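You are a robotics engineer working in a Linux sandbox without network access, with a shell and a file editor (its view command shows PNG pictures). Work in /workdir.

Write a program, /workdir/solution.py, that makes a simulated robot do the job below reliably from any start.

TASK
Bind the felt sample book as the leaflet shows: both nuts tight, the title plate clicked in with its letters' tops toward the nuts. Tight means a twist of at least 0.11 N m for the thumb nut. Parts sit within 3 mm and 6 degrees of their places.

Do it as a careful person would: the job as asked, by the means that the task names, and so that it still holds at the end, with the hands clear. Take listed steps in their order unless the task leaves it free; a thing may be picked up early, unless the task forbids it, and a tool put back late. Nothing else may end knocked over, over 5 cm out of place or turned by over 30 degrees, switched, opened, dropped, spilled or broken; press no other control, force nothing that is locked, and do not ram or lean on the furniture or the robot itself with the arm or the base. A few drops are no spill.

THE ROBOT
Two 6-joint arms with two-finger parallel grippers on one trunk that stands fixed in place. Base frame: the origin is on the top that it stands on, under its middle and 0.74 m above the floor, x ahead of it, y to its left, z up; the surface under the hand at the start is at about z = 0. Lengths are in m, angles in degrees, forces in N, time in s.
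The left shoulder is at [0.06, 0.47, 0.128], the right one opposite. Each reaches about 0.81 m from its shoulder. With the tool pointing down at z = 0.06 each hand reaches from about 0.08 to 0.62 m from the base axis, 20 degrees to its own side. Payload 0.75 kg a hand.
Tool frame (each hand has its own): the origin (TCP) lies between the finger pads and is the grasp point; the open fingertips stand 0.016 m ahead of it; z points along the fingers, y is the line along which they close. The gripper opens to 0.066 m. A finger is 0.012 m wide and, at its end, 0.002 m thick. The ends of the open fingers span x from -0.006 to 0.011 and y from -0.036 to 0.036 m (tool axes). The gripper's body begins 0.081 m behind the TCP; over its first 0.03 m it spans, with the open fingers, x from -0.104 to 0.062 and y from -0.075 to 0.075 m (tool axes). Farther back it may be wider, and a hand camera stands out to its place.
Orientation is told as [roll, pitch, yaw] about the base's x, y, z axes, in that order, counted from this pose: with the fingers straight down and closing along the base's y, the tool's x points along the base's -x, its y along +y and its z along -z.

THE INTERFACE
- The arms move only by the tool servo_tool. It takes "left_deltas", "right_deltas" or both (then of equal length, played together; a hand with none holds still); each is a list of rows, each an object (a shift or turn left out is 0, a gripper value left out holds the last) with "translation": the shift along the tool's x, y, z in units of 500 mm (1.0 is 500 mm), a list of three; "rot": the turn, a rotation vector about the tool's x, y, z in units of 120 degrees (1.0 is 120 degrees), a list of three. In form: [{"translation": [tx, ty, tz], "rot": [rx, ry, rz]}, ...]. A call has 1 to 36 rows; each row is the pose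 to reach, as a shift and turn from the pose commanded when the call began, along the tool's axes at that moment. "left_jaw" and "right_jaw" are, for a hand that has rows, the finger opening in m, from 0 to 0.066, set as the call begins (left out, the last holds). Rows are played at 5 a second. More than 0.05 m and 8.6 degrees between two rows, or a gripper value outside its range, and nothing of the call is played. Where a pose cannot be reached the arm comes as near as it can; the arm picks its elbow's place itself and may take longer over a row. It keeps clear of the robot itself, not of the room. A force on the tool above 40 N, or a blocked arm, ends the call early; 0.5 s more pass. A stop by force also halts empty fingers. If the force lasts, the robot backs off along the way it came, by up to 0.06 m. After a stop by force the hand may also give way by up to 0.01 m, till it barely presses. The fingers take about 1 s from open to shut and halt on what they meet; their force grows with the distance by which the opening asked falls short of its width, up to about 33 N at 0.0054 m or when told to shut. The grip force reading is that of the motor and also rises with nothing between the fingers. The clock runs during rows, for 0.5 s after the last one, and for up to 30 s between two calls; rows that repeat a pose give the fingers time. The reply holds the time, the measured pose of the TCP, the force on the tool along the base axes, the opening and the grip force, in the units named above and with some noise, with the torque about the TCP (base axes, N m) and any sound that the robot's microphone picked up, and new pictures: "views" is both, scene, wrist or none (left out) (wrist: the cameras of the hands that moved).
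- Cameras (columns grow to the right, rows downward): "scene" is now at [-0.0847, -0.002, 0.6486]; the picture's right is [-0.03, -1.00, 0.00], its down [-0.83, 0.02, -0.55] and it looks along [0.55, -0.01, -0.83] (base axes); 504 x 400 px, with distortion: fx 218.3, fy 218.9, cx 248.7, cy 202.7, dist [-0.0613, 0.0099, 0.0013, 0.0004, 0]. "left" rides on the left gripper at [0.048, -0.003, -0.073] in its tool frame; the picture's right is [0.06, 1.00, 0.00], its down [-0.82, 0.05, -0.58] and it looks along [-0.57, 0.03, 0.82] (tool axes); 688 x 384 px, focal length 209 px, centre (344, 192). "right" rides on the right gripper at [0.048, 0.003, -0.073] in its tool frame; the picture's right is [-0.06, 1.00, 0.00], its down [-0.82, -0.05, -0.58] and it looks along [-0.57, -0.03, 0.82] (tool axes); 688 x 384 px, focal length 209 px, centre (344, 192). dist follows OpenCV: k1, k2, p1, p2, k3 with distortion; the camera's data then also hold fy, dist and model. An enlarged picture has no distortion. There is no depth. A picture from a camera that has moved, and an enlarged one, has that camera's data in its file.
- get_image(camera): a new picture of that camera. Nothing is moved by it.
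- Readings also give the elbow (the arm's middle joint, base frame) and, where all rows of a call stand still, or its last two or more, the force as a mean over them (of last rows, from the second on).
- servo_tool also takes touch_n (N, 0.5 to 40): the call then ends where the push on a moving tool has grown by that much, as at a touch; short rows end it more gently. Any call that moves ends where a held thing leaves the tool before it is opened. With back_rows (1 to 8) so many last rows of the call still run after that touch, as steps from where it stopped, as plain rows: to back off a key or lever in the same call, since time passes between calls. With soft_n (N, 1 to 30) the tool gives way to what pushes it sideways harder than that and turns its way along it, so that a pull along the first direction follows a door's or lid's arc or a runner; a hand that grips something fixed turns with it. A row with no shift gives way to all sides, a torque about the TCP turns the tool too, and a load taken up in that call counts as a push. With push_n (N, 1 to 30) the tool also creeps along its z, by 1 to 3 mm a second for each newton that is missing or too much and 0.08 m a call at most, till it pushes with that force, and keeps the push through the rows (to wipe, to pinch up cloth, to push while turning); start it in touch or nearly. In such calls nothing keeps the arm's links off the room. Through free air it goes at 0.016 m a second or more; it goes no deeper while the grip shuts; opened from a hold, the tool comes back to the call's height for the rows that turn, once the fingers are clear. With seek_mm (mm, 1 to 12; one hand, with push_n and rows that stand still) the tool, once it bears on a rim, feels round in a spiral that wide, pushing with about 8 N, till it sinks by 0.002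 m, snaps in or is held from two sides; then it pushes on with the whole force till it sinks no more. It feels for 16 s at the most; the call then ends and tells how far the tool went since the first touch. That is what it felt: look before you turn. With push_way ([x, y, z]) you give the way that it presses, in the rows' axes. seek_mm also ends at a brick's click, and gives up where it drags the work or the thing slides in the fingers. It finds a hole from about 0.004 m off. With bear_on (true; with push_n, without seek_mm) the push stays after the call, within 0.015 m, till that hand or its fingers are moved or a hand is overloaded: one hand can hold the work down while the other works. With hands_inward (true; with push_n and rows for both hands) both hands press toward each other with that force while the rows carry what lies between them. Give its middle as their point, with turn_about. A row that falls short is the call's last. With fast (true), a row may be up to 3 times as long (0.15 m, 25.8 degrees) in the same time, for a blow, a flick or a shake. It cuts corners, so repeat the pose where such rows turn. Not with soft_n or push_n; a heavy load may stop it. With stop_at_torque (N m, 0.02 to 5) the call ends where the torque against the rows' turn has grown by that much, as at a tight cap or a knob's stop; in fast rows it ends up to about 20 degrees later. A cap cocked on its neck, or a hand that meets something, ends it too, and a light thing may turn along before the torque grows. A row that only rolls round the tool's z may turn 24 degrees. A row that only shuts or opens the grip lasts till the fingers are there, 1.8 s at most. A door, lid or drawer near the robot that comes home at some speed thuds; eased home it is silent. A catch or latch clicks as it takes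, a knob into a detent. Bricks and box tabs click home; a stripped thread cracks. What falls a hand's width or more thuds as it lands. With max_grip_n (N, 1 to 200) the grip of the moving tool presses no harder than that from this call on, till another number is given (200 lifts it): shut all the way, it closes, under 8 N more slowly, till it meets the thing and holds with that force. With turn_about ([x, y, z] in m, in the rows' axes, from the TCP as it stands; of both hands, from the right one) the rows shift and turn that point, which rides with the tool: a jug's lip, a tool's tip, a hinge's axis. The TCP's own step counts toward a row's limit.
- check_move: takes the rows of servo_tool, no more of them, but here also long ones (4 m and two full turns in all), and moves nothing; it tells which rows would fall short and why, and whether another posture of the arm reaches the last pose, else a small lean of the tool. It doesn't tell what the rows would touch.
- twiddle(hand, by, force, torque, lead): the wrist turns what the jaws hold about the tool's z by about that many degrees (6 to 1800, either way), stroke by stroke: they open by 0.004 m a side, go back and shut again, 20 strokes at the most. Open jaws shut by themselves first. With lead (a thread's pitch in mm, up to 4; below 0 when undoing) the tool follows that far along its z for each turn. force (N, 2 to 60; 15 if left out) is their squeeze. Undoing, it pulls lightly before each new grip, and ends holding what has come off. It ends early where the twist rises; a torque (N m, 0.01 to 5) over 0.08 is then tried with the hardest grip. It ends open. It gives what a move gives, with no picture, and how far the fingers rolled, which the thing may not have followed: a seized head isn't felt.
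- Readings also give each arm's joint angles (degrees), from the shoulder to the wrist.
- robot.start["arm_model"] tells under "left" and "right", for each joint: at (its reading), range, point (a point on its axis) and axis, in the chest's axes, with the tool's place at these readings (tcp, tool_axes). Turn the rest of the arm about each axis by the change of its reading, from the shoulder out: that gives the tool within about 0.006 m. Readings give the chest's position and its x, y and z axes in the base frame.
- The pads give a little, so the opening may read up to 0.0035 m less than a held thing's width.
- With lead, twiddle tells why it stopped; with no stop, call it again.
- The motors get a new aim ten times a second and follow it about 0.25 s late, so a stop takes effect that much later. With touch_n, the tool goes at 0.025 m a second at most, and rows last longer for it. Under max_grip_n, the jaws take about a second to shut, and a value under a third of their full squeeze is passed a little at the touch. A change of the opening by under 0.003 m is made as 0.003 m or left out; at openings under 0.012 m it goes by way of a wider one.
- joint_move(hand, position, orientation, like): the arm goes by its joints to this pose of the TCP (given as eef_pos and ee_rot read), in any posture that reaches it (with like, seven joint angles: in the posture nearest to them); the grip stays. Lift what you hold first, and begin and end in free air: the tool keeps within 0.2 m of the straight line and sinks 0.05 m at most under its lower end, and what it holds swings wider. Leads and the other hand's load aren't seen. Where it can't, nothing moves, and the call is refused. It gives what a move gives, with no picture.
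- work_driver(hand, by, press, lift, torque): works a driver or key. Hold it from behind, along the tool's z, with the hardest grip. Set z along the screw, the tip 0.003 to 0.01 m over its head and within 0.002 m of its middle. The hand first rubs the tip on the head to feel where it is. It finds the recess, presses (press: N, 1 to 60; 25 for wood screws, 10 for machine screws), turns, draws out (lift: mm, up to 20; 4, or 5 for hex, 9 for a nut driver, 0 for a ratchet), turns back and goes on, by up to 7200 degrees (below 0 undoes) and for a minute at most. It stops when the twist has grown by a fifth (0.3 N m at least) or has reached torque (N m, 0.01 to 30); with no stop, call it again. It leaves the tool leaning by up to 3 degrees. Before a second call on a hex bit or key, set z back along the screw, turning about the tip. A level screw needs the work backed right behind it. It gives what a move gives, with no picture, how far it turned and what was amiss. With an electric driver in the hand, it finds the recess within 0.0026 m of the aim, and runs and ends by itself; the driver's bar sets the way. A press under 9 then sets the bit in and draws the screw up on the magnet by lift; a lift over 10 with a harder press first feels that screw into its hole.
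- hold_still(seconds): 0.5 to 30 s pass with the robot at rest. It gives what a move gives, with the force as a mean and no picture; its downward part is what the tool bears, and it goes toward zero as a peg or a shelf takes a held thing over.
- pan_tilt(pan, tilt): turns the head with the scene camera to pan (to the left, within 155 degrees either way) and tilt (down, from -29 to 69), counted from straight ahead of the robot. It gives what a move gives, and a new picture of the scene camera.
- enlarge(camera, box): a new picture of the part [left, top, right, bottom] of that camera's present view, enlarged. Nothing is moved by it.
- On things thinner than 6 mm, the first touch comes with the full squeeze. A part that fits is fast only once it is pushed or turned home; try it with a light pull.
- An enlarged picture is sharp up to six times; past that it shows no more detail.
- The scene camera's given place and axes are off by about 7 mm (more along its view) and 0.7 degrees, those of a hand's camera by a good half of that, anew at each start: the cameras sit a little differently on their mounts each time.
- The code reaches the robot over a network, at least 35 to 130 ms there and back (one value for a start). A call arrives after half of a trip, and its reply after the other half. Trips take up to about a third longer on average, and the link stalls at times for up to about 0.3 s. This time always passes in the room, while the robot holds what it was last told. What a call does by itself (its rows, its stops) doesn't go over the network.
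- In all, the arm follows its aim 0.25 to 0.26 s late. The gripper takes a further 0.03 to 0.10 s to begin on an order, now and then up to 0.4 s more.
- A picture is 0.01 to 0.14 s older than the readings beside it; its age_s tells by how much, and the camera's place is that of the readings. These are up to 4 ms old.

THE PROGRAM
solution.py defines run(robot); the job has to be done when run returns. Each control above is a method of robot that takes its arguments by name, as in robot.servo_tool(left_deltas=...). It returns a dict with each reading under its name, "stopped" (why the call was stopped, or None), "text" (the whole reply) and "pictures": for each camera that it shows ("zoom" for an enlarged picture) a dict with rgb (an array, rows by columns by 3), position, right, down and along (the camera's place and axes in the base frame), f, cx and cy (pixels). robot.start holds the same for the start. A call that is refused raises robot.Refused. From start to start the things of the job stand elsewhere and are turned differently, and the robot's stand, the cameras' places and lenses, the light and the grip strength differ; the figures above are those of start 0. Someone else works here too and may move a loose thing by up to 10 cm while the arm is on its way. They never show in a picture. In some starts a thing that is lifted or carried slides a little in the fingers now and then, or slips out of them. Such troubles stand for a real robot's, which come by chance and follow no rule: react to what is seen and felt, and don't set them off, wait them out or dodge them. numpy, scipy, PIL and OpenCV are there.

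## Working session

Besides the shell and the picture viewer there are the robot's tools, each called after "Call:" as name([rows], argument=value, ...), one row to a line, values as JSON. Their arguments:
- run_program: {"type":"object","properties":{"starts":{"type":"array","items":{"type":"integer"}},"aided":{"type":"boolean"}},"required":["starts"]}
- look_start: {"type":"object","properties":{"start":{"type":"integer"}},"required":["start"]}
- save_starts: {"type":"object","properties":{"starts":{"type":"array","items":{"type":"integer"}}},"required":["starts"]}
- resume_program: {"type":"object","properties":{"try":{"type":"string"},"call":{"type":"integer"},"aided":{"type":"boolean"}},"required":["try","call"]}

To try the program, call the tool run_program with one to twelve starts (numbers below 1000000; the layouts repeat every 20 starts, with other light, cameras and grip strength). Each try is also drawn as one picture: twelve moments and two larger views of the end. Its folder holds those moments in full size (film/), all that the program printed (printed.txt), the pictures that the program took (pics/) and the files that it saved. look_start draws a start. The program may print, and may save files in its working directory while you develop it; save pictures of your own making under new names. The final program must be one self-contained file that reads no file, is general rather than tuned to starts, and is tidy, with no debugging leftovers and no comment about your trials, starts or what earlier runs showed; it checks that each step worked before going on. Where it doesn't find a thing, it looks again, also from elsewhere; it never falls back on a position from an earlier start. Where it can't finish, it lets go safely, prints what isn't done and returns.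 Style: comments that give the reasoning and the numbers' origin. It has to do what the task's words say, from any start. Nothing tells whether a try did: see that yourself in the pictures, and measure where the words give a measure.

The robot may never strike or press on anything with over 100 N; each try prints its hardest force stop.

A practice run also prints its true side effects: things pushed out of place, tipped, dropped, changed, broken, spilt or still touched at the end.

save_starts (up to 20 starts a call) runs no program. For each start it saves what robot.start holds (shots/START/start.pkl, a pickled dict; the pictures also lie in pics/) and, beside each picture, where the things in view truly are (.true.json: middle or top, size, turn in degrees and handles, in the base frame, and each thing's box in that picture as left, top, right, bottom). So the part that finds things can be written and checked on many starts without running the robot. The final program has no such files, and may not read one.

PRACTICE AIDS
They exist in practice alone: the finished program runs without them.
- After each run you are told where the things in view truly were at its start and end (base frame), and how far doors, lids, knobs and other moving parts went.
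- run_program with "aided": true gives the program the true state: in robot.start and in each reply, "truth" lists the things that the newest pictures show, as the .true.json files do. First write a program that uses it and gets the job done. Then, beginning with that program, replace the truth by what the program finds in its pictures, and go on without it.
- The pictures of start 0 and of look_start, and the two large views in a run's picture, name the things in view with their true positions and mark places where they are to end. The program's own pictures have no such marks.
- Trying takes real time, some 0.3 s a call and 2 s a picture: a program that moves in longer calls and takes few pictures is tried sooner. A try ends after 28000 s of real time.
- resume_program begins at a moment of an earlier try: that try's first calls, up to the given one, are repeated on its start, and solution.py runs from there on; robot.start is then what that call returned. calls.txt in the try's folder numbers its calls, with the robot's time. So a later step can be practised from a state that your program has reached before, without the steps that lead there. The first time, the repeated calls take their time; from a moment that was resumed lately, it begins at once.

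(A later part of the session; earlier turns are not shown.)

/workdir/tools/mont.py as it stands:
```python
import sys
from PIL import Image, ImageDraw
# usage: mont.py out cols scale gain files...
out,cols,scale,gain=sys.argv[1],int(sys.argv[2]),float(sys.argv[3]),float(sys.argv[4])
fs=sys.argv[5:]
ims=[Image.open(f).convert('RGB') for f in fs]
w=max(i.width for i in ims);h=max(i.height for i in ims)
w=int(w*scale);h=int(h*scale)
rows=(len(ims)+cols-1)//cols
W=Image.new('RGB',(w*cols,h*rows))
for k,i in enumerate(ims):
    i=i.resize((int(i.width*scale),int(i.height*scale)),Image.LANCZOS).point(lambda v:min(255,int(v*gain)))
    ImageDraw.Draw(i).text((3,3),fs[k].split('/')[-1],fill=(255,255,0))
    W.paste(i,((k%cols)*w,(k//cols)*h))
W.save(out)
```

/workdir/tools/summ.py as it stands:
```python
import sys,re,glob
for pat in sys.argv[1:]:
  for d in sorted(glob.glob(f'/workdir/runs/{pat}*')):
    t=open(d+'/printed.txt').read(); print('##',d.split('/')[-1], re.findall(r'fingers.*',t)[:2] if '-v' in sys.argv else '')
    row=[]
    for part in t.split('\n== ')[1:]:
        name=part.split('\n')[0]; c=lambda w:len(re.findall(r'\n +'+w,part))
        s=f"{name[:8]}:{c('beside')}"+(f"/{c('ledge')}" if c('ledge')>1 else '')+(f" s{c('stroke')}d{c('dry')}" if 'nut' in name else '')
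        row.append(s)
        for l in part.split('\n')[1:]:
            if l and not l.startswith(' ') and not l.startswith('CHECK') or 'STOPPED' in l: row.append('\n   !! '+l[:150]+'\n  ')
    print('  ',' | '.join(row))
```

Call:
run_program(starts=[30,27,32,28])

```text
start 30: the program ran to its end; ended at 379 s after 230 calls; force stops 0; side effects: none; picture: runs/036_start30/film.png
truly, at the start (base frame, m): green sample leaf middle [0.275, 0.214, 0.022], turned -90.0 degrees; spacer strip middle [0.275, 0.375, 0.022], turned -90.0 degrees; blue sample leaf middle [0.455, -0.136, 0.022], turned -90.0 degrees; spacer strip middle [0.365, 0.375, 0.022], turned -90.0 degrees; red sample leaf middle [0.455, 0.214, 0.022], turned -90.0 degrees; spacer strip middle [0.455, 0.375, 0.022], turned -90.0 degrees; yellow sample leaf middle [0.275, -0.136, 0.022], turned -90.0 degrees; spacer strip middle [0.275, -0.295, 0.022], turned -90.0 degrees; pink sample leaf middle [0.365, 0.214, 0.022], turned -90.0 degrees; spacer strip middle [0.365, -0.295, 0.022], turned -90.0 degrees; front cover middle [0.365, -0.131, 0.023], turned -90.0 degrees; thumb nut middle [0.524, -0.004, 0.011], turned 2.0 degrees; thumb nut middle [0.397, 0.106, 0.019], turned 6.0 degrees; title plate middle [0.465, 0.04, 0.023], turned -90.0 degrees; back cover middle [0.305, 0.04, 0.033], turned -90.0 degrees; sample book kit board middle [0.365, 0.04, 0.01], turned -90.0 degrees
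truly, at the end (base frame, m): green sample leaf middle [0.304, 0.037, 0.019], turned -90.0 degrees; blue sample leaf middle [0.304, 0.037, 0.024], turned -90.0 degrees; spacer strip middle [0.365, 0.375, 0.022], turned -90.0 degrees; red sample leaf middle [0.304, 0.037, 0.029], turned -90.0 degrees; spacer strip middle [0.315, 0.039, 0.037], turned -89.0 degrees; yellow sample leaf middle [0.275, -0.136, 0.022], turned -90.0 degrees; pink sample leaf middle [0.365, 0.214, 0.022], turned -90.0 degrees; spacer strip middle [0.365, -0.295, 0.022], turned -90.0 degrees; front cover middle [0.365, -0.131, 0.023], turned -90.0 degrees; thumb nut middle [0.524, -0.004, 0.011], turned 2.0 degrees; thumb nut middle [0.397, 0.106, 0.019], turned 6.0 degrees; title plate middle [0.465, 0.04, 0.023], turned -90.0 degrees; back cover middle [0.305, 0.039, 0.033], turned -90.0 degrees; sample book kit board middle [0.365, 0.04, 0.01], turned -90.0 degrees
the commanded pose is now the measured one
spacer 3: stopped in row 4 (left hand): the held thing left the tool; the commanded pose is now the measured one
  look 29 call 186 left blur 1.2 met 0.99 of 560 back cover:48/50
  candidate [313.17  33.32  20.  ] 3.0347617
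  look 30 call 188 left blur 0.9 met 0.97 of 593 back cover:43/50
  ways [(4, 0), (3, 0), (3, 24), (3, 23), (2, 28), (1, 14), (0, 27), (-1, 1)] [310.95  38.58  41.98]
  look 31 call 190 left blur 2.4 met 0.91 of 449 back cover:75/83
  ways [(47, 13), (44, 14), (23, 0)] [310.96  35.14  31.68]
spacer 3: no grip reaches it
  look 32 call 195 left blur 1.0 met 0.94 of 579 back cover:41/43
  candidate [313.21  32.89  20.  ] 3.1278267
  look 33 call 197 left blur 0.8 met 0.91 of 600 back cover:36/44
  ways [(17, 23), (8, 0), (4, 0), (4, 25), (4, 13), (4, 12), (2, 30), (1, 0)] [312.33  39.33  32.52]
  look 34 call 199 left blur 2.3 met 0.90 of 460 back cover:85/95
  ways [(43, 13), (35, 12), (24, 0), (23, 0)] [311.43  33.43  31.12]
spacer 3: no grip reaches it
  look 35 call 204 left blur 1.0 met 0.92 of 559 back cover:41/42
  candidate [312.18  32.68  20.  ] 3.0708208
  look 36 call 206 left blur 0.8 met 0.89 of 603 back cover:40/45
  ways [(13, 0), (9, 0), (8, 0), (8, 0), (5, 24), (4, 1), (3, 2), (3, 25)] [306.    39.68  28.98]
  look 37 call 208 left blur 2.3 met 0.89 of 447 back cover:85/98
  ways [(49, 12), (48, 12)] [311.51  32.99  31.17]
spacer 3: no grip reaches it
  look 38 call 213 left blur 1.0 met 0.91 of 570 back cover:42/45
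  candidate [312.26  38.24  20.  ] 3.1927774
  look 39 call 215 left blur 0.8 met 0.90 of 613 back cover:48/55
  ways [(14, 0), (11, 0), (10, 0), (8, 0), (8, 2), (5, 24), (3, 14), (2, 0)] [306.15  38.86  29.  ]
  look 40 call 217 left blur 2.2 met 0.91 of 436 back cover:83/92
  ways [(42, 13), (39, 13), (39, 17), (22, 0), (21, 0)] [310.82  37.97  32.06]
spacer 3: no grip reaches it
  look 41 call 222 left blur 1.0 met 0.91 of 577 back cover:39/43
  candidate [313.07  32.72  20.  ] 3.187903
  look 42 call 224 left blur 0.8 met 0.89 of 601 back cover:41/47
  ways [(8, 0), (7, 0), (7, 11), (6, 0), (5, 0), (1, 1), (-1, 1), (-2, 28)] [311.41  38.93  39.  ]
  look 43 call 226 left blur 2.2 met 0.90 of 473 back cover:87/96
  ways [(47, 14), (45, 14)] [310.91  36.45  31.78]
spacer 3: no grip reaches it
Stopped: the spacer 3 could not be put in place. Not done: spacer 3, yellow leaf, spacer 4, pink leaf, spacer 5, front cover, thumb nut, thumb nut, title plate
real 328 cpu 78

start 27: the program ran to its end; ended at 1021 s after 834 calls; force stops 0; side effects: none; picture: runs/036_start27/film.png
truly, at the start (base frame, m): green sample leaf middle [0.275, 0.164, 0.022], turned -90.0 degrees; spacer strip middle [0.275, 0.325, 0.022], turned -90.0 degrees; blue sample leaf middle [0.455, -0.186, 0.022], turned -90.0 degrees; spacer strip middle [0.365, 0.325, 0.022], turned -90.0 degrees; red sample leaf middle [0.455, 0.164, 0.022], turned -90.0 degrees; spacer strip middle [0.455, 0.325, 0.022], turned -90.0 degrees; yellow sample leaf middle [0.275, -0.186, 0.022], turned -90.0 degrees; spacer strip middle [0.275, -0.345, 0.022], turned -90.0 degrees; pink sample leaf middle [0.365, 0.164, 0.022], turned -90.0 degrees; spacer strip middle [0.365, -0.345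, 0.022], turned -90.0 degrees; front cover middle [0.365, -0.181, 0.023], turned -90.0 degrees; thumb nut middle [0.449, 0.06, 0.019], turned -132.0 degrees; thumb nut middle [0.4, 0.072, 0.019], turned -149.0 degrees; title plate middle [0.465, -0.01, 0.023], turned -90.0 degrees; back cover middle [0.305, -0.01, 0.033], turned -90.0 degrees; sample book kit board middle [0.365, -0.01, 0.01], turned -90.0 degrees
truly, at the end (base frame, m): green sample leaf middle [0.306, -0.012, 0.019], turned -90.0 degrees; spacer strip middle [0.325, -0.01, 0.02], turned -90.0 degrees; blue sample leaf middle [0.306, -0.012, 0.024], turned -90.0 degrees; spacer strip middle [0.324, -0.01, 0.04], turned -90.0 degrees; red sample leaf middle [0.306, -0.011, 0.029], turned -90.0 degrees; spacer strip middle [0.324, -0.01, 0.03], turned -90.0 degrees; yellow sample leaf middle [0.306, -0.012, 0.034], turned -90.0 degrees; spacer strip middle [0.325, -0.01, 0.025], turned -90.0 degrees; pink sample leaf middle [0.305, -0.012, 0.039], turned -90.0 degrees; spacer strip middle [0.324, -0.01, 0.035], turned -90.0 degrees; front cover middle [0.306, -0.006, 0.044], turned -90.0 degrees; thumb nut middle [0.324, 0.03, 0.051], turned -168.0 degrees; thumb nut middle [0.324, -0.05, 0.051], turned 130.0 degrees; title plate middle [0.297, -0.006, 0.048], turned -90.0 degrees; back cover middle [0.306, -0.01, 0.033], turned -90.0 degrees; sample book kit board middle [0.365, -0.01, 0.01], turned -90.0 degrees
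3  0.01  0.03 -0.03  0.01]
  look 105 call 750 right blur 0.3 met 0.82 of 445 back cover:23/27 thumb nut:47/62 thumb nut:39/52
   stroke nut -8.3 miss [-0.1  -0.57 -2.53] went [ 0.16 -0.12 -0.76] 0.0156 [ 0.03 -0.03 -0.01  0.02  0.01  0.03  0.01  0.04 -0.01]
  look 106 call 764 right blur 0.3 met 0.86 of 447 back cover:21/23 thumb nut:55/66 thumb nut:38/52
   stroke nut -8.9 miss [ 0.19  0.36 -1.88] went [ 1.18  0.23 -0.91] 0.0156 [-0.01  0.04  0.02  0.02 -0.01  0.01  0.02  0.08  0.05  0.1   0.09  0.11]
  look 107 call 781 right blur 0.3 met 0.81 of 433 back cover:17/18 thumb nut:56/69 thumb nut:34/51
   stroke nut -9.5 miss [ 0.42 -0.02 -1.52] went [ 0.37  0.45 -0.18] 0.0159 [0.04 0.24 0.28]
  look 108 call 789 right blur 0.5 met 0.93 of 351 back cover:14/21 thumb nut:0/0 thumb nut:37/42
CHECKPOINT 789 thumb nut
== title plate
  look 109 call 791 right blur 2.9 met 0.96 of 300 back cover:0/0 thumb nut:0/0 thumb nut:0/0
  ink 0.4187841 1.1869001
  look 110 call 793 right blur 0.9 met 0.93 of 255 back cover:0/0 thumb nut:0/0 thumb nut:0/0
  shut 0.0187 [   0.07    4.09    7.86 1000.  ]
  look 111 call 810 right blur 1.5 met 0.91 of 538 back cover:0/0 title plate:64/68 thumb nut:0/0 thumb nut:86/117
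   back moved [ 0.28  0.16 -0.03 -0.01 -0.02 -0.56] grip [ 1.4   0.19 -2.39 -0.02  1.34 -0.19]
   beside [-0.35 -2.64 23.16 -1.24 -0.03  0.78] [-1.2, -3.1, -1.5]
   aligned [ 0.39  0.18  3.56 -0.2  -0.02 -0.32] [0.6, 1.3, -0.3]
   engaged [ 0.25 -0.4   1.5  -0.52  0.14 -0.41] [-0.3, -0.4, 0.9]
   engaged [ 0.45  0.2   1.56 -0.34 -0.03  0.02] [-1.3, -1.1, 1.9]
   engaged [ 0.52  0.2   1.55 -0.3   0.03  0.09] [1.7, 2.1, 2.2]
  look 112 call 817 right blur 0.8 met 0.72 of 539 back cover:0/0 title plate:36/65 thumb nut:0/0 thumb nut:93/131
   back moved [ 0.48  0.59 -0.02  0.01 -0.01  0.26] grip [ 0.15 -0.39 -0.92 -0.4   0.48 -0.59]
   seen [ 0.77 -1.43  1.95 -0.95  0.36  0.56] [1.7, 2.1, 2.2]
  look 113 call 820 right blur 0.7 met 0.81 of 555 back cover:0/0 thumb nut:2/2 thumb nut:71/92
  lies False 0.90 [ 0.15  0.01  0.05 -0.01  0.02 -0.02]
  press 6 [ 0.25  1.17  0.77  0.45 -0.17  0.3 ] [-0.6, -1.6, 14.3] None
  press 10 [ 0.35  1.17  0.76  0.45 -0.17  0.29] [-0.2, 0.6, 19.5] None
  press 14 [ 0.34  1.03 -0.23  0.37 -0.14  0.3 ] [1.6, 3.0, 24.8] snap
  look 114 call 833 right blur 1.5 met 0.83 of 661 back cover:5/5 thumb nut:34/45 thumb nut:77/94
  lies False 0.85 [ 0.2  -0.15  0.45  0.05 -0.01 -0.18]
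CHECKPOINT 833 title plate
The book is bound.
real 1322 cpu 54

start 32: the program ran to its end; ended at 894 s after 694 calls; force stops 0; side effects: none; picture: runs/036_start32/film.png
truly, at the start (base frame, m): green sample leaf middle [0.275, 0.164, 0.022], turned -90.0 degrees; spacer strip middle [0.275, 0.325, 0.022], turned -90.0 degrees; blue sample leaf middle [0.455, -0.186, 0.022], turned -90.0 degrees; spacer strip middle [0.365, 0.325, 0.022], turned -90.0 degrees; red sample leaf middle [0.455, 0.164, 0.022], turned -90.0 degrees; spacer strip middle [0.455, 0.325, 0.022], turned -90.0 degrees; yellow sample leaf middle [0.275, -0.186, 0.022], turned -90.0 degrees; spacer strip middle [0.275, -0.345, 0.022], turned -90.0 degrees; pink sample leaf middle [0.365, 0.164, 0.022], turned -90.0 degrees; spacer strip middle [0.365, -0.345, 0.022], turned -90.0 degrees; front cover middle [0.365, -0.181, 0.023], turned -90.0 degrees; thumb nut middle [0.477, -0.079, 0.019], turned 68.0 degrees; thumb nut middle [0.437, 0.047, 0.019], turned 71.0 degrees; title plate middle [0.465, -0.01, 0.023], turned -90.0 degrees; back cover middle [0.305, -0.01, 0.033], turned -90.0 degrees; sample book kit board middle [0.365, -0.01, 0.01], turned -90.0 degrees
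truly, at the end (base frame, m): green sample leaf middle [0.304, -0.01, 0.019], turned -90.0 degrees; blue sample leaf middle [0.304, -0.011, 0.024], turned -90.0 degrees; red sample leaf middle [0.305, -0.011, 0.029], turned -90.0 degrees; yellow sample leaf middle [0.305, -0.01, 0.034], turned -90.0 degrees; pink sample leaf middle [0.304, -0.01, 0.039], turned -90.0 degrees; front cover middle [0.306, -0.005, 0.044], turned -90.0 degrees; thumb nut middle [0.323, -0.049, 0.051], turned 142.0 degrees; thumb nut middle [0.323, 0.031, 0.051], turned 21.0 degrees; title plate middle [0.297, -0.005, 0.048], turned -91.0 degrees; back cover middle [0.305, -0.009, 0.033], turned -90.0 degrees; sample book kit board middle [0.365, -0.01, 0.01], turned -90.0 degrees
11] grip [-0.02 -0.42 -0.94 -0.41  0.98 -0.63]
title plate: it is not in the fingers as it should be
  look 98 call 655 right blur 0.9 met 0.88 of 321 back cover:1/8 thumb nut:0/0 thumb nut:46/51
  candidate [459.82 -10.58  20.  ] 2.9666886
  look 99 call 657 right blur 1.6 met 0.85 of 279 back cover:0/0 thumb nut:0/0 thumb nut:0/0
  ways [(55, 0), (54, 0), (47, 19), (47, 2), (45, 1), (45, 2), (43, 21), (42, 0)] [459.04 -12.16  18.82]
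  look 100 call 659 right blur 2.6 met 0.86 of 284 back cover:0/0 thumb nut:0/0 thumb nut:0/0
  ways [(88, 0), (86, 0), (74, 1), (71, 0), (71, 1), (71, 0), (70, 0), (70, 0)] [459.18 -11.97  19.21]
  look 101 call 661 right blur 2.8 met 0.75 of 246 back cover:2/2 thumb nut:0/0 thumb nut:0/0
  ways [(107, 0), (105, 0), (94, 0), (91, 0), (91, 0), (89, 0), (89, 0), (86, 0)] [457.81 -12.    19.61]
  look 102 call 663 right blur 2.8 met 0.91 of 302 back cover:0/0 thumb nut:0/0 thumb nut:0/0
  ink 0.42469397 0.8779816
  look 103 call 665 right blur 0.9 met 0.92 of 225 back cover:0/0 thumb nut:0/0 thumb nut:0/0
  shut 0.0187 [  -0.18    2.96    5.53 1000.  ]
  look 104 call 671 right blur 1.4 met 0.85 of 514 back cover:0/0 title plate:64/65 thumb nut:92/121 thumb nut:0/0
   back moved [ 0.56  0.02 -0.02 -0.01 -0.   -0.2 ] grip [ 0.49  0.15 -0.78 -0.26  0.97 -0.06]
   beside [-1.12 -1.21 18.11 -1.38  0.31  0.15] [1.8, 1.9, -1.0]
   aligned [-0.24  0.15  2.87  0.34  0.58  0.1 ] [-0.4, -0.7, -1.5]
   engaged [-0.52  0.39  1.48  0.13  0.56  0.01] [1.9, 0.0, -0.1]
   engaged [-0.38  0.43  1.42 -0.06  0.16  0.35] [-2.4, -2.6, -0.4]
   engaged [ 1.7  -1.02  1.23 -0.29  0.06 -0.19] [-1.1, -3.6, -0.6]
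  look 105 call 680 right blur 0.8 met 0.65 of 519 back cover:0/0 title plate:41/70 thumb nut:98/135 thumb nut:0/0
   back moved [ 0.11 -0.14 -0.01 -0.03 -0.01 -0.09] grip [ 0.18 -0.56 -0.31 -0.49  0.78 -0.97]
   seen [ 1.91 -1.02  1.47 -0.98  0.2   1.01] [-1.1, -3.6, -0.6]
  look 106 call 683 right blur 0.7 met 0.82 of 537 back cover:0/0 thumb nut:78/91 thumb nut:4/6
  lies False 0.87 [ 0.39 -0.04  0.11 -0.01  0.09  0.15]
  press 6 [ 0.36  0.12  0.29 -0.1  -0.12 -0.15] [-0.7, -1.7, 12.2] None
  press 10 [ 0.36  0.03  0.09 -0.09 -0.14 -0.1 ] [2.4, 4.3, 19.0] None
  press 14 [ 0.15 -0.11 -1.   -0.17 -0.11 -0.08] [0.2, 2.2, 23.9] snap
  look 107 call 693 right blur 1.4 met 0.88 of 656 back cover:0/3 thumb nut:84/99 thumb nut:37/44
  lies True 0.82 [ 0.44  0.07  0.5   0.01  0.14 -0.38]
CHECKPOINT 693 title plate
The book is bound.
real 1103 cpu 59

start 28: the program ran to its end; ended at 1162 s after 937 calls; force stops 0; side effects: none; picture: runs/036_start28/film.png
truly, at the start (base frame, m): green sample leaf middle [0.275, 0.164, 0.022], turned -90.0 degrees; spacer strip middle [0.275, 0.325, 0.022], turned -90.0 degrees; blue sample leaf middle [0.455, -0.186, 0.022], turned -90.0 degrees; spacer strip middle [0.365, 0.325, 0.022], turned -90.0 degrees; red sample leaf middle [0.455, 0.164, 0.022], turned -90.0 degrees; spacer strip middle [0.455, 0.325, 0.022], turned -90.0 degrees; yellow sample leaf middle [0.275, -0.186, 0.022], turned -90.0 degrees; spacer strip middle [0.275, -0.345, 0.022], turned -90.0 degrees; pink sample leaf middle [0.365, 0.164, 0.022], turned -90.0 degrees; spacer strip middle [0.365, -0.345, 0.022], turned -90.0 degrees; front cover middle [0.365, -0.181, 0.023], turned -90.0 degrees; thumb nut middle [0.485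, 0.068, 0.019], turned 78.0 degrees; thumb nut middle [0.43, -0.072, 0.019], turned -56.0 degrees; title plate middle [0.465, -0.01, 0.023], turned -90.0 degrees; back cover middle [0.305, -0.01, 0.033], turned -90.0 degrees; sample book kit board middle [0.365, -0.01, 0.01], turned -90.0 degrees
truly, at the end (base frame, m): green sample leaf middle [0.306, -0.012, 0.019], turned -90.0 degrees; blue sample leaf middle [0.305, -0.012, 0.024], turned -90.0 degrees; red sample leaf middle [0.305, -0.011, 0.029], turned -90.0 degrees; yellow sample leaf middle [0.306, -0.011, 0.034], turned -90.0 degrees; pink sample leaf middle [0.305, -0.011, 0.039], turned -90.0 degrees; front cover middle [0.306, -0.005, 0.044], turned -91.0 degrees; thumb nut middle [0.324, 0.031, 0.051], turned 6.0 degrees; thumb nut middle [0.324, -0.049, 0.051], turned -143.0 degrees; title plate middle [0.297, -0.005, 0.048], turned -91.0 degrees; back cover middle [0.306, -0.009, 0.033], turned -90.0 degrees; sample book kit board middle [0.365, -0.01, 0.01], turned -90.0 degrees
8 -1.21] went [ 0.31  0.56 -1.01] 0.0167 [ 0.    0.04  0.05  0.03  0.04 -0.01  0.05  0.02  0.01]
  look 108 call 871 left blur 0.3 met 0.97 of 437 back cover:0/0 thumb nut:0/0 thumb nut:36/45
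   stroke nut -7.5 miss [ 0.46  0.35 -0.71] went [-0.21  2.54 -0.46] 0.0156 [ 0.01 -0.02  0.07  0.04 -0.  ]
  look 109 call 881 left blur 0.3 met 0.99 of 429 back cover:0/0 thumb nut:0/0 thumb nut:41/47
   stroke nut -7.9 miss [ 1.13 -0.85 -0.72] went [ 0.2  -0.74 -0.71] 0.0156 [0.02 0.04 0.04 0.03 0.01 0.04 0.11 0.17 0.18]
  look 110 call 895 left blur 0.3 met 0.98 of 434 back cover:0/0 thumb nut:0/0 thumb nut:36/45
   stroke nut -8.3 miss [-0.48  0.87 -2.05] went [-1.16 -0.09 -0.42] 0.0156 [0.19 0.27]
  look 111 call 902 left blur 0.5 met 0.97 of 385 back cover:0/0 thumb nut:3/6 thumb nut:32/40
CHECKPOINT 902 thumb nut
== title plate
  look 112 call 905 right blur 2.8 met 0.95 of 296 back cover:0/0 thumb nut:0/0 thumb nut:0/0
  ink 0.40921304 1.1983316
  look 113 call 907 right blur 0.9 met 0.92 of 263 back cover:23/23 thumb nut:0/0 thumb nut:0/0
  shut 0.0187 [   0.25    2.74    6.1  1000.  ]
  look 114 call 916 right blur 1.5 met 0.92 of 502 back cover:0/0 title plate:62/71 thumb nut:92/121 thumb nut:0/0
   back moved [ 0.52  0.3  -0.03  0.02 -0.01 -0.53] grip [ 0.14  0.19 -2.97 -0.29  1.85  0.37]
   beside [-1.68 -2.59 19.1  -2.28  0.46  0.2 ] [-0.5, -0.8, -2.6]
   aligned [ 0.01  0.38  2.21 -0.05 -0.22  0.19] [1.3, 0.2, 0.5]
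   engaged [-0.66 -0.28  2.21 -0.18  0.12 -0.14] [-3.0, -3.4, -0.5]
   engaged [-0.23  0.45  1.72 -0.15  0.01 -0.34] [-2.1, -4.0, 5.3]
   engaged [-0.13  0.41  1.74 -0.28 -0.26 -0.17] [-0.9, -2.5, 3.4]
  look 115 call 922 right blur 0.9 met 0.81 of 517 back cover:0/0 title plate:42/66 thumb nut:95/129 thumb nut:0/0
   back moved [ 0.17  0.69 -0.03  0.08  0.    0.11] grip [ 0.16 -0.08 -1.36 -0.03  1.21 -0.19]
   seen [ 0.61 -1.08  3.24 -1.55 -0.44 -0.19] [-0.9, -2.5, 3.4]
  look 116 call 925 right blur 0.6 met 0.86 of 493 back cover:0/0 thumb nut:67/75 thumb nut:6/10
  lies False 0.91 [-0.05 -0.01  0.02 -0.   -0.02 -0.08]
  press 6 [-0.45  0.66  0.24  0.38 -0.14 -0.29] [0.6, 1.8, 13.4] None
  press 10 [-0.46  0.46 -0.26  0.37 -0.14 -0.29] [2.4, 4.7, 18.2] None
  press 14 [-0.7   0.46 -1.16  0.39 -0.03 -0.26] [2.2, 2.2, 24.9] snap
  look 117 call 935 right blur 1.5 met 0.87 of 646 back cover:0/1 thumb nut:84/99 thumb nut:41/51
  lies True 0.86 [ 0.17  0.53  0.56  0.02  0.06 -0.02]
CHECKPOINT 935 title plate
The book is bound.
real 1317 cpu 60
```

```bash
cd /workdir; python tools/summ.py 036 | grep -v "^   | $"; awk '/== spacer 3/{p=1} p' runs/036_start30/printed.txt | cut -c1-170 | head -22; python tools/mont.py pics/m.png 2 0.75 1 runs/036_start30/look03{0,1}.jpg runs/036_start28/look11{4,5}.jpg
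```

```text
## 036_start27 
   green le:1 | spacer 1:1 | blue lea:1 | spacer 2:1 | red leaf:1/5 | spacer 3:1 | yellow l:1 | spacer 4:1 | pink lea:1 | spacer 5:1 | front co:1/2 | thumb nu:2 s24d3 | thumb nu:1 s9d0 | title pl:1 | 
   !! The book is bound.
   !! real 1322 cpu 54
  
## 036_start28 
   green le:1 | spacer 1:3 | blue lea:1/3 | spacer 2:1/5 | red leaf:6 | spacer 3:1 | yellow l:1 | spacer 4:1 | pink lea:2 | spacer 5:2/5 | 
   !! spacer 5: it is not in the fingers as it should be
   | front co:1 | thumb nu:2 s9d0 | 
   !! thumb nut: row 1 steps farther than a row can; nothing moved
   | thumb nu:1 s10d0 | title pl:1 | 
   !! The book is bound.
   !! real 1317 cpu 60
  
## 036_start30 
   green le:1 | spacer 1:1 | blue lea:1 | spacer 2:1/2 | red leaf:1/7 | spacer 3:1 | 
   !!   STOPPED 181 servo_tool stopped in row 4 (left hand): the held thing left the tool; the commanded pose is now the measured one
   !! spacer 3: stopped in row 4 (left hand): the held thing left the tool; the commanded pose is now the measured one
   !! spacer 3: no grip reaches it
   !! spacer 3: no grip reaches it
   !! spacer 3: no grip reaches it
   !! spacer 3: no grip reaches it
   !! spacer 3: no grip reaches it
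   !! Stopped: the spacer 3 could not be put in place. Not done: spacer 3, yellow leaf, spacer 4, pink leaf, spacer 5, front cover, thumb nut, thumb nut, ti
   !! real 328 cpu 78
  
## 036_start32 
   green le:1 | spacer 1:1 | blue lea:1 | spacer 2:1 | red leaf:1 | spacer 3:1 | yellow l:1 | spacer 4:1 | pink lea:1/2 | 
   !!   STOPPED 204 servo_tool stopped in row 9 (left hand): the held thing left the tool; the commanded pose is now the measured one
   !! pink leaf: stopped in row 9 (left hand): the held thing left the tool; the commanded pose is now the measured one
   | spacer 5:1 | front co:1 | thumb nu:1 s10d1 | thumb nu:1 s9d1 | title pl:2 | 
   !! title plate: it is not in the fingers as it should be
   !! The book is bound.
   !! real 1103 cpu 59
  
== spacer 3
  look 27 call 168 left blur 1.3 met 0.96 of 362 back cover:0/0
  shut 0.015 [   0.95   -4.15    1.13 1000.  ]
  look 28 call 180 left blur 1.6 met 0.95 of 462 back cover:7/18 spacer 3:127/136
   back moved [ 0.35  0.15  0.01 -0.01  0.01 -0.21] grip [ 1.    0.82 -0.11  0.1   0.01 -0.02]
   beside [-15.     0.24   6.26   0.31   0.37   0.2 ] [2.1, -2.7, -0.8]
  STOPPED 181 servo_tool stopped in row 4 (left hand): the held thing left the tool; the commanded pose is now the measured one
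spacer 3: stopped in row 4 (left hand): the held thing left the tool; the commanded pose is now the measured one
  look 29 call 186 left blur 1.2 met 0.99 of 560 back cover:48/50
  candidate [313.17  33.32  20.  ] 3.0347617
  look 30 call 188 left blur 0.9 met 0.97 of 593 back cover:43/50
  ways [(4, 0), (3, 0), (3, 24), (3, 23), (2, 28), (1, 14), (0, 27), (-1, 1)] [310.95  38.58  41.98]
  look 31 call 190 left blur 2.4 met 0.91 of 449 back cover:75/83
  ways [(47, 13), (44, 14), (23, 0)] [310.96  35.14  31.68]
spacer 3: no grip reaches it
  look 32 call 195 left blur 1.0 met 0.94 of 579 back cover:41/43
  candidate [313.21  32.89  20.  ] 3.1278267
  look 33 call 197 left blur 0.8 met 0.91 of 600 back cover:36/44
  ways [(17, 23), (8, 0), (4, 0), (4, 25), (4, 13), (4, 12), (2, 30), (1, 0)] [312.33  39.33  32.52]
  look 34 call 199 left blur 2.3 met 0.90 of 460 back cover:85/95
  ways [(43, 13), (35, 12), (24, 0), (23, 0)] [311.43  33.43  31.12]
spacer 3: no grip reaches it
```

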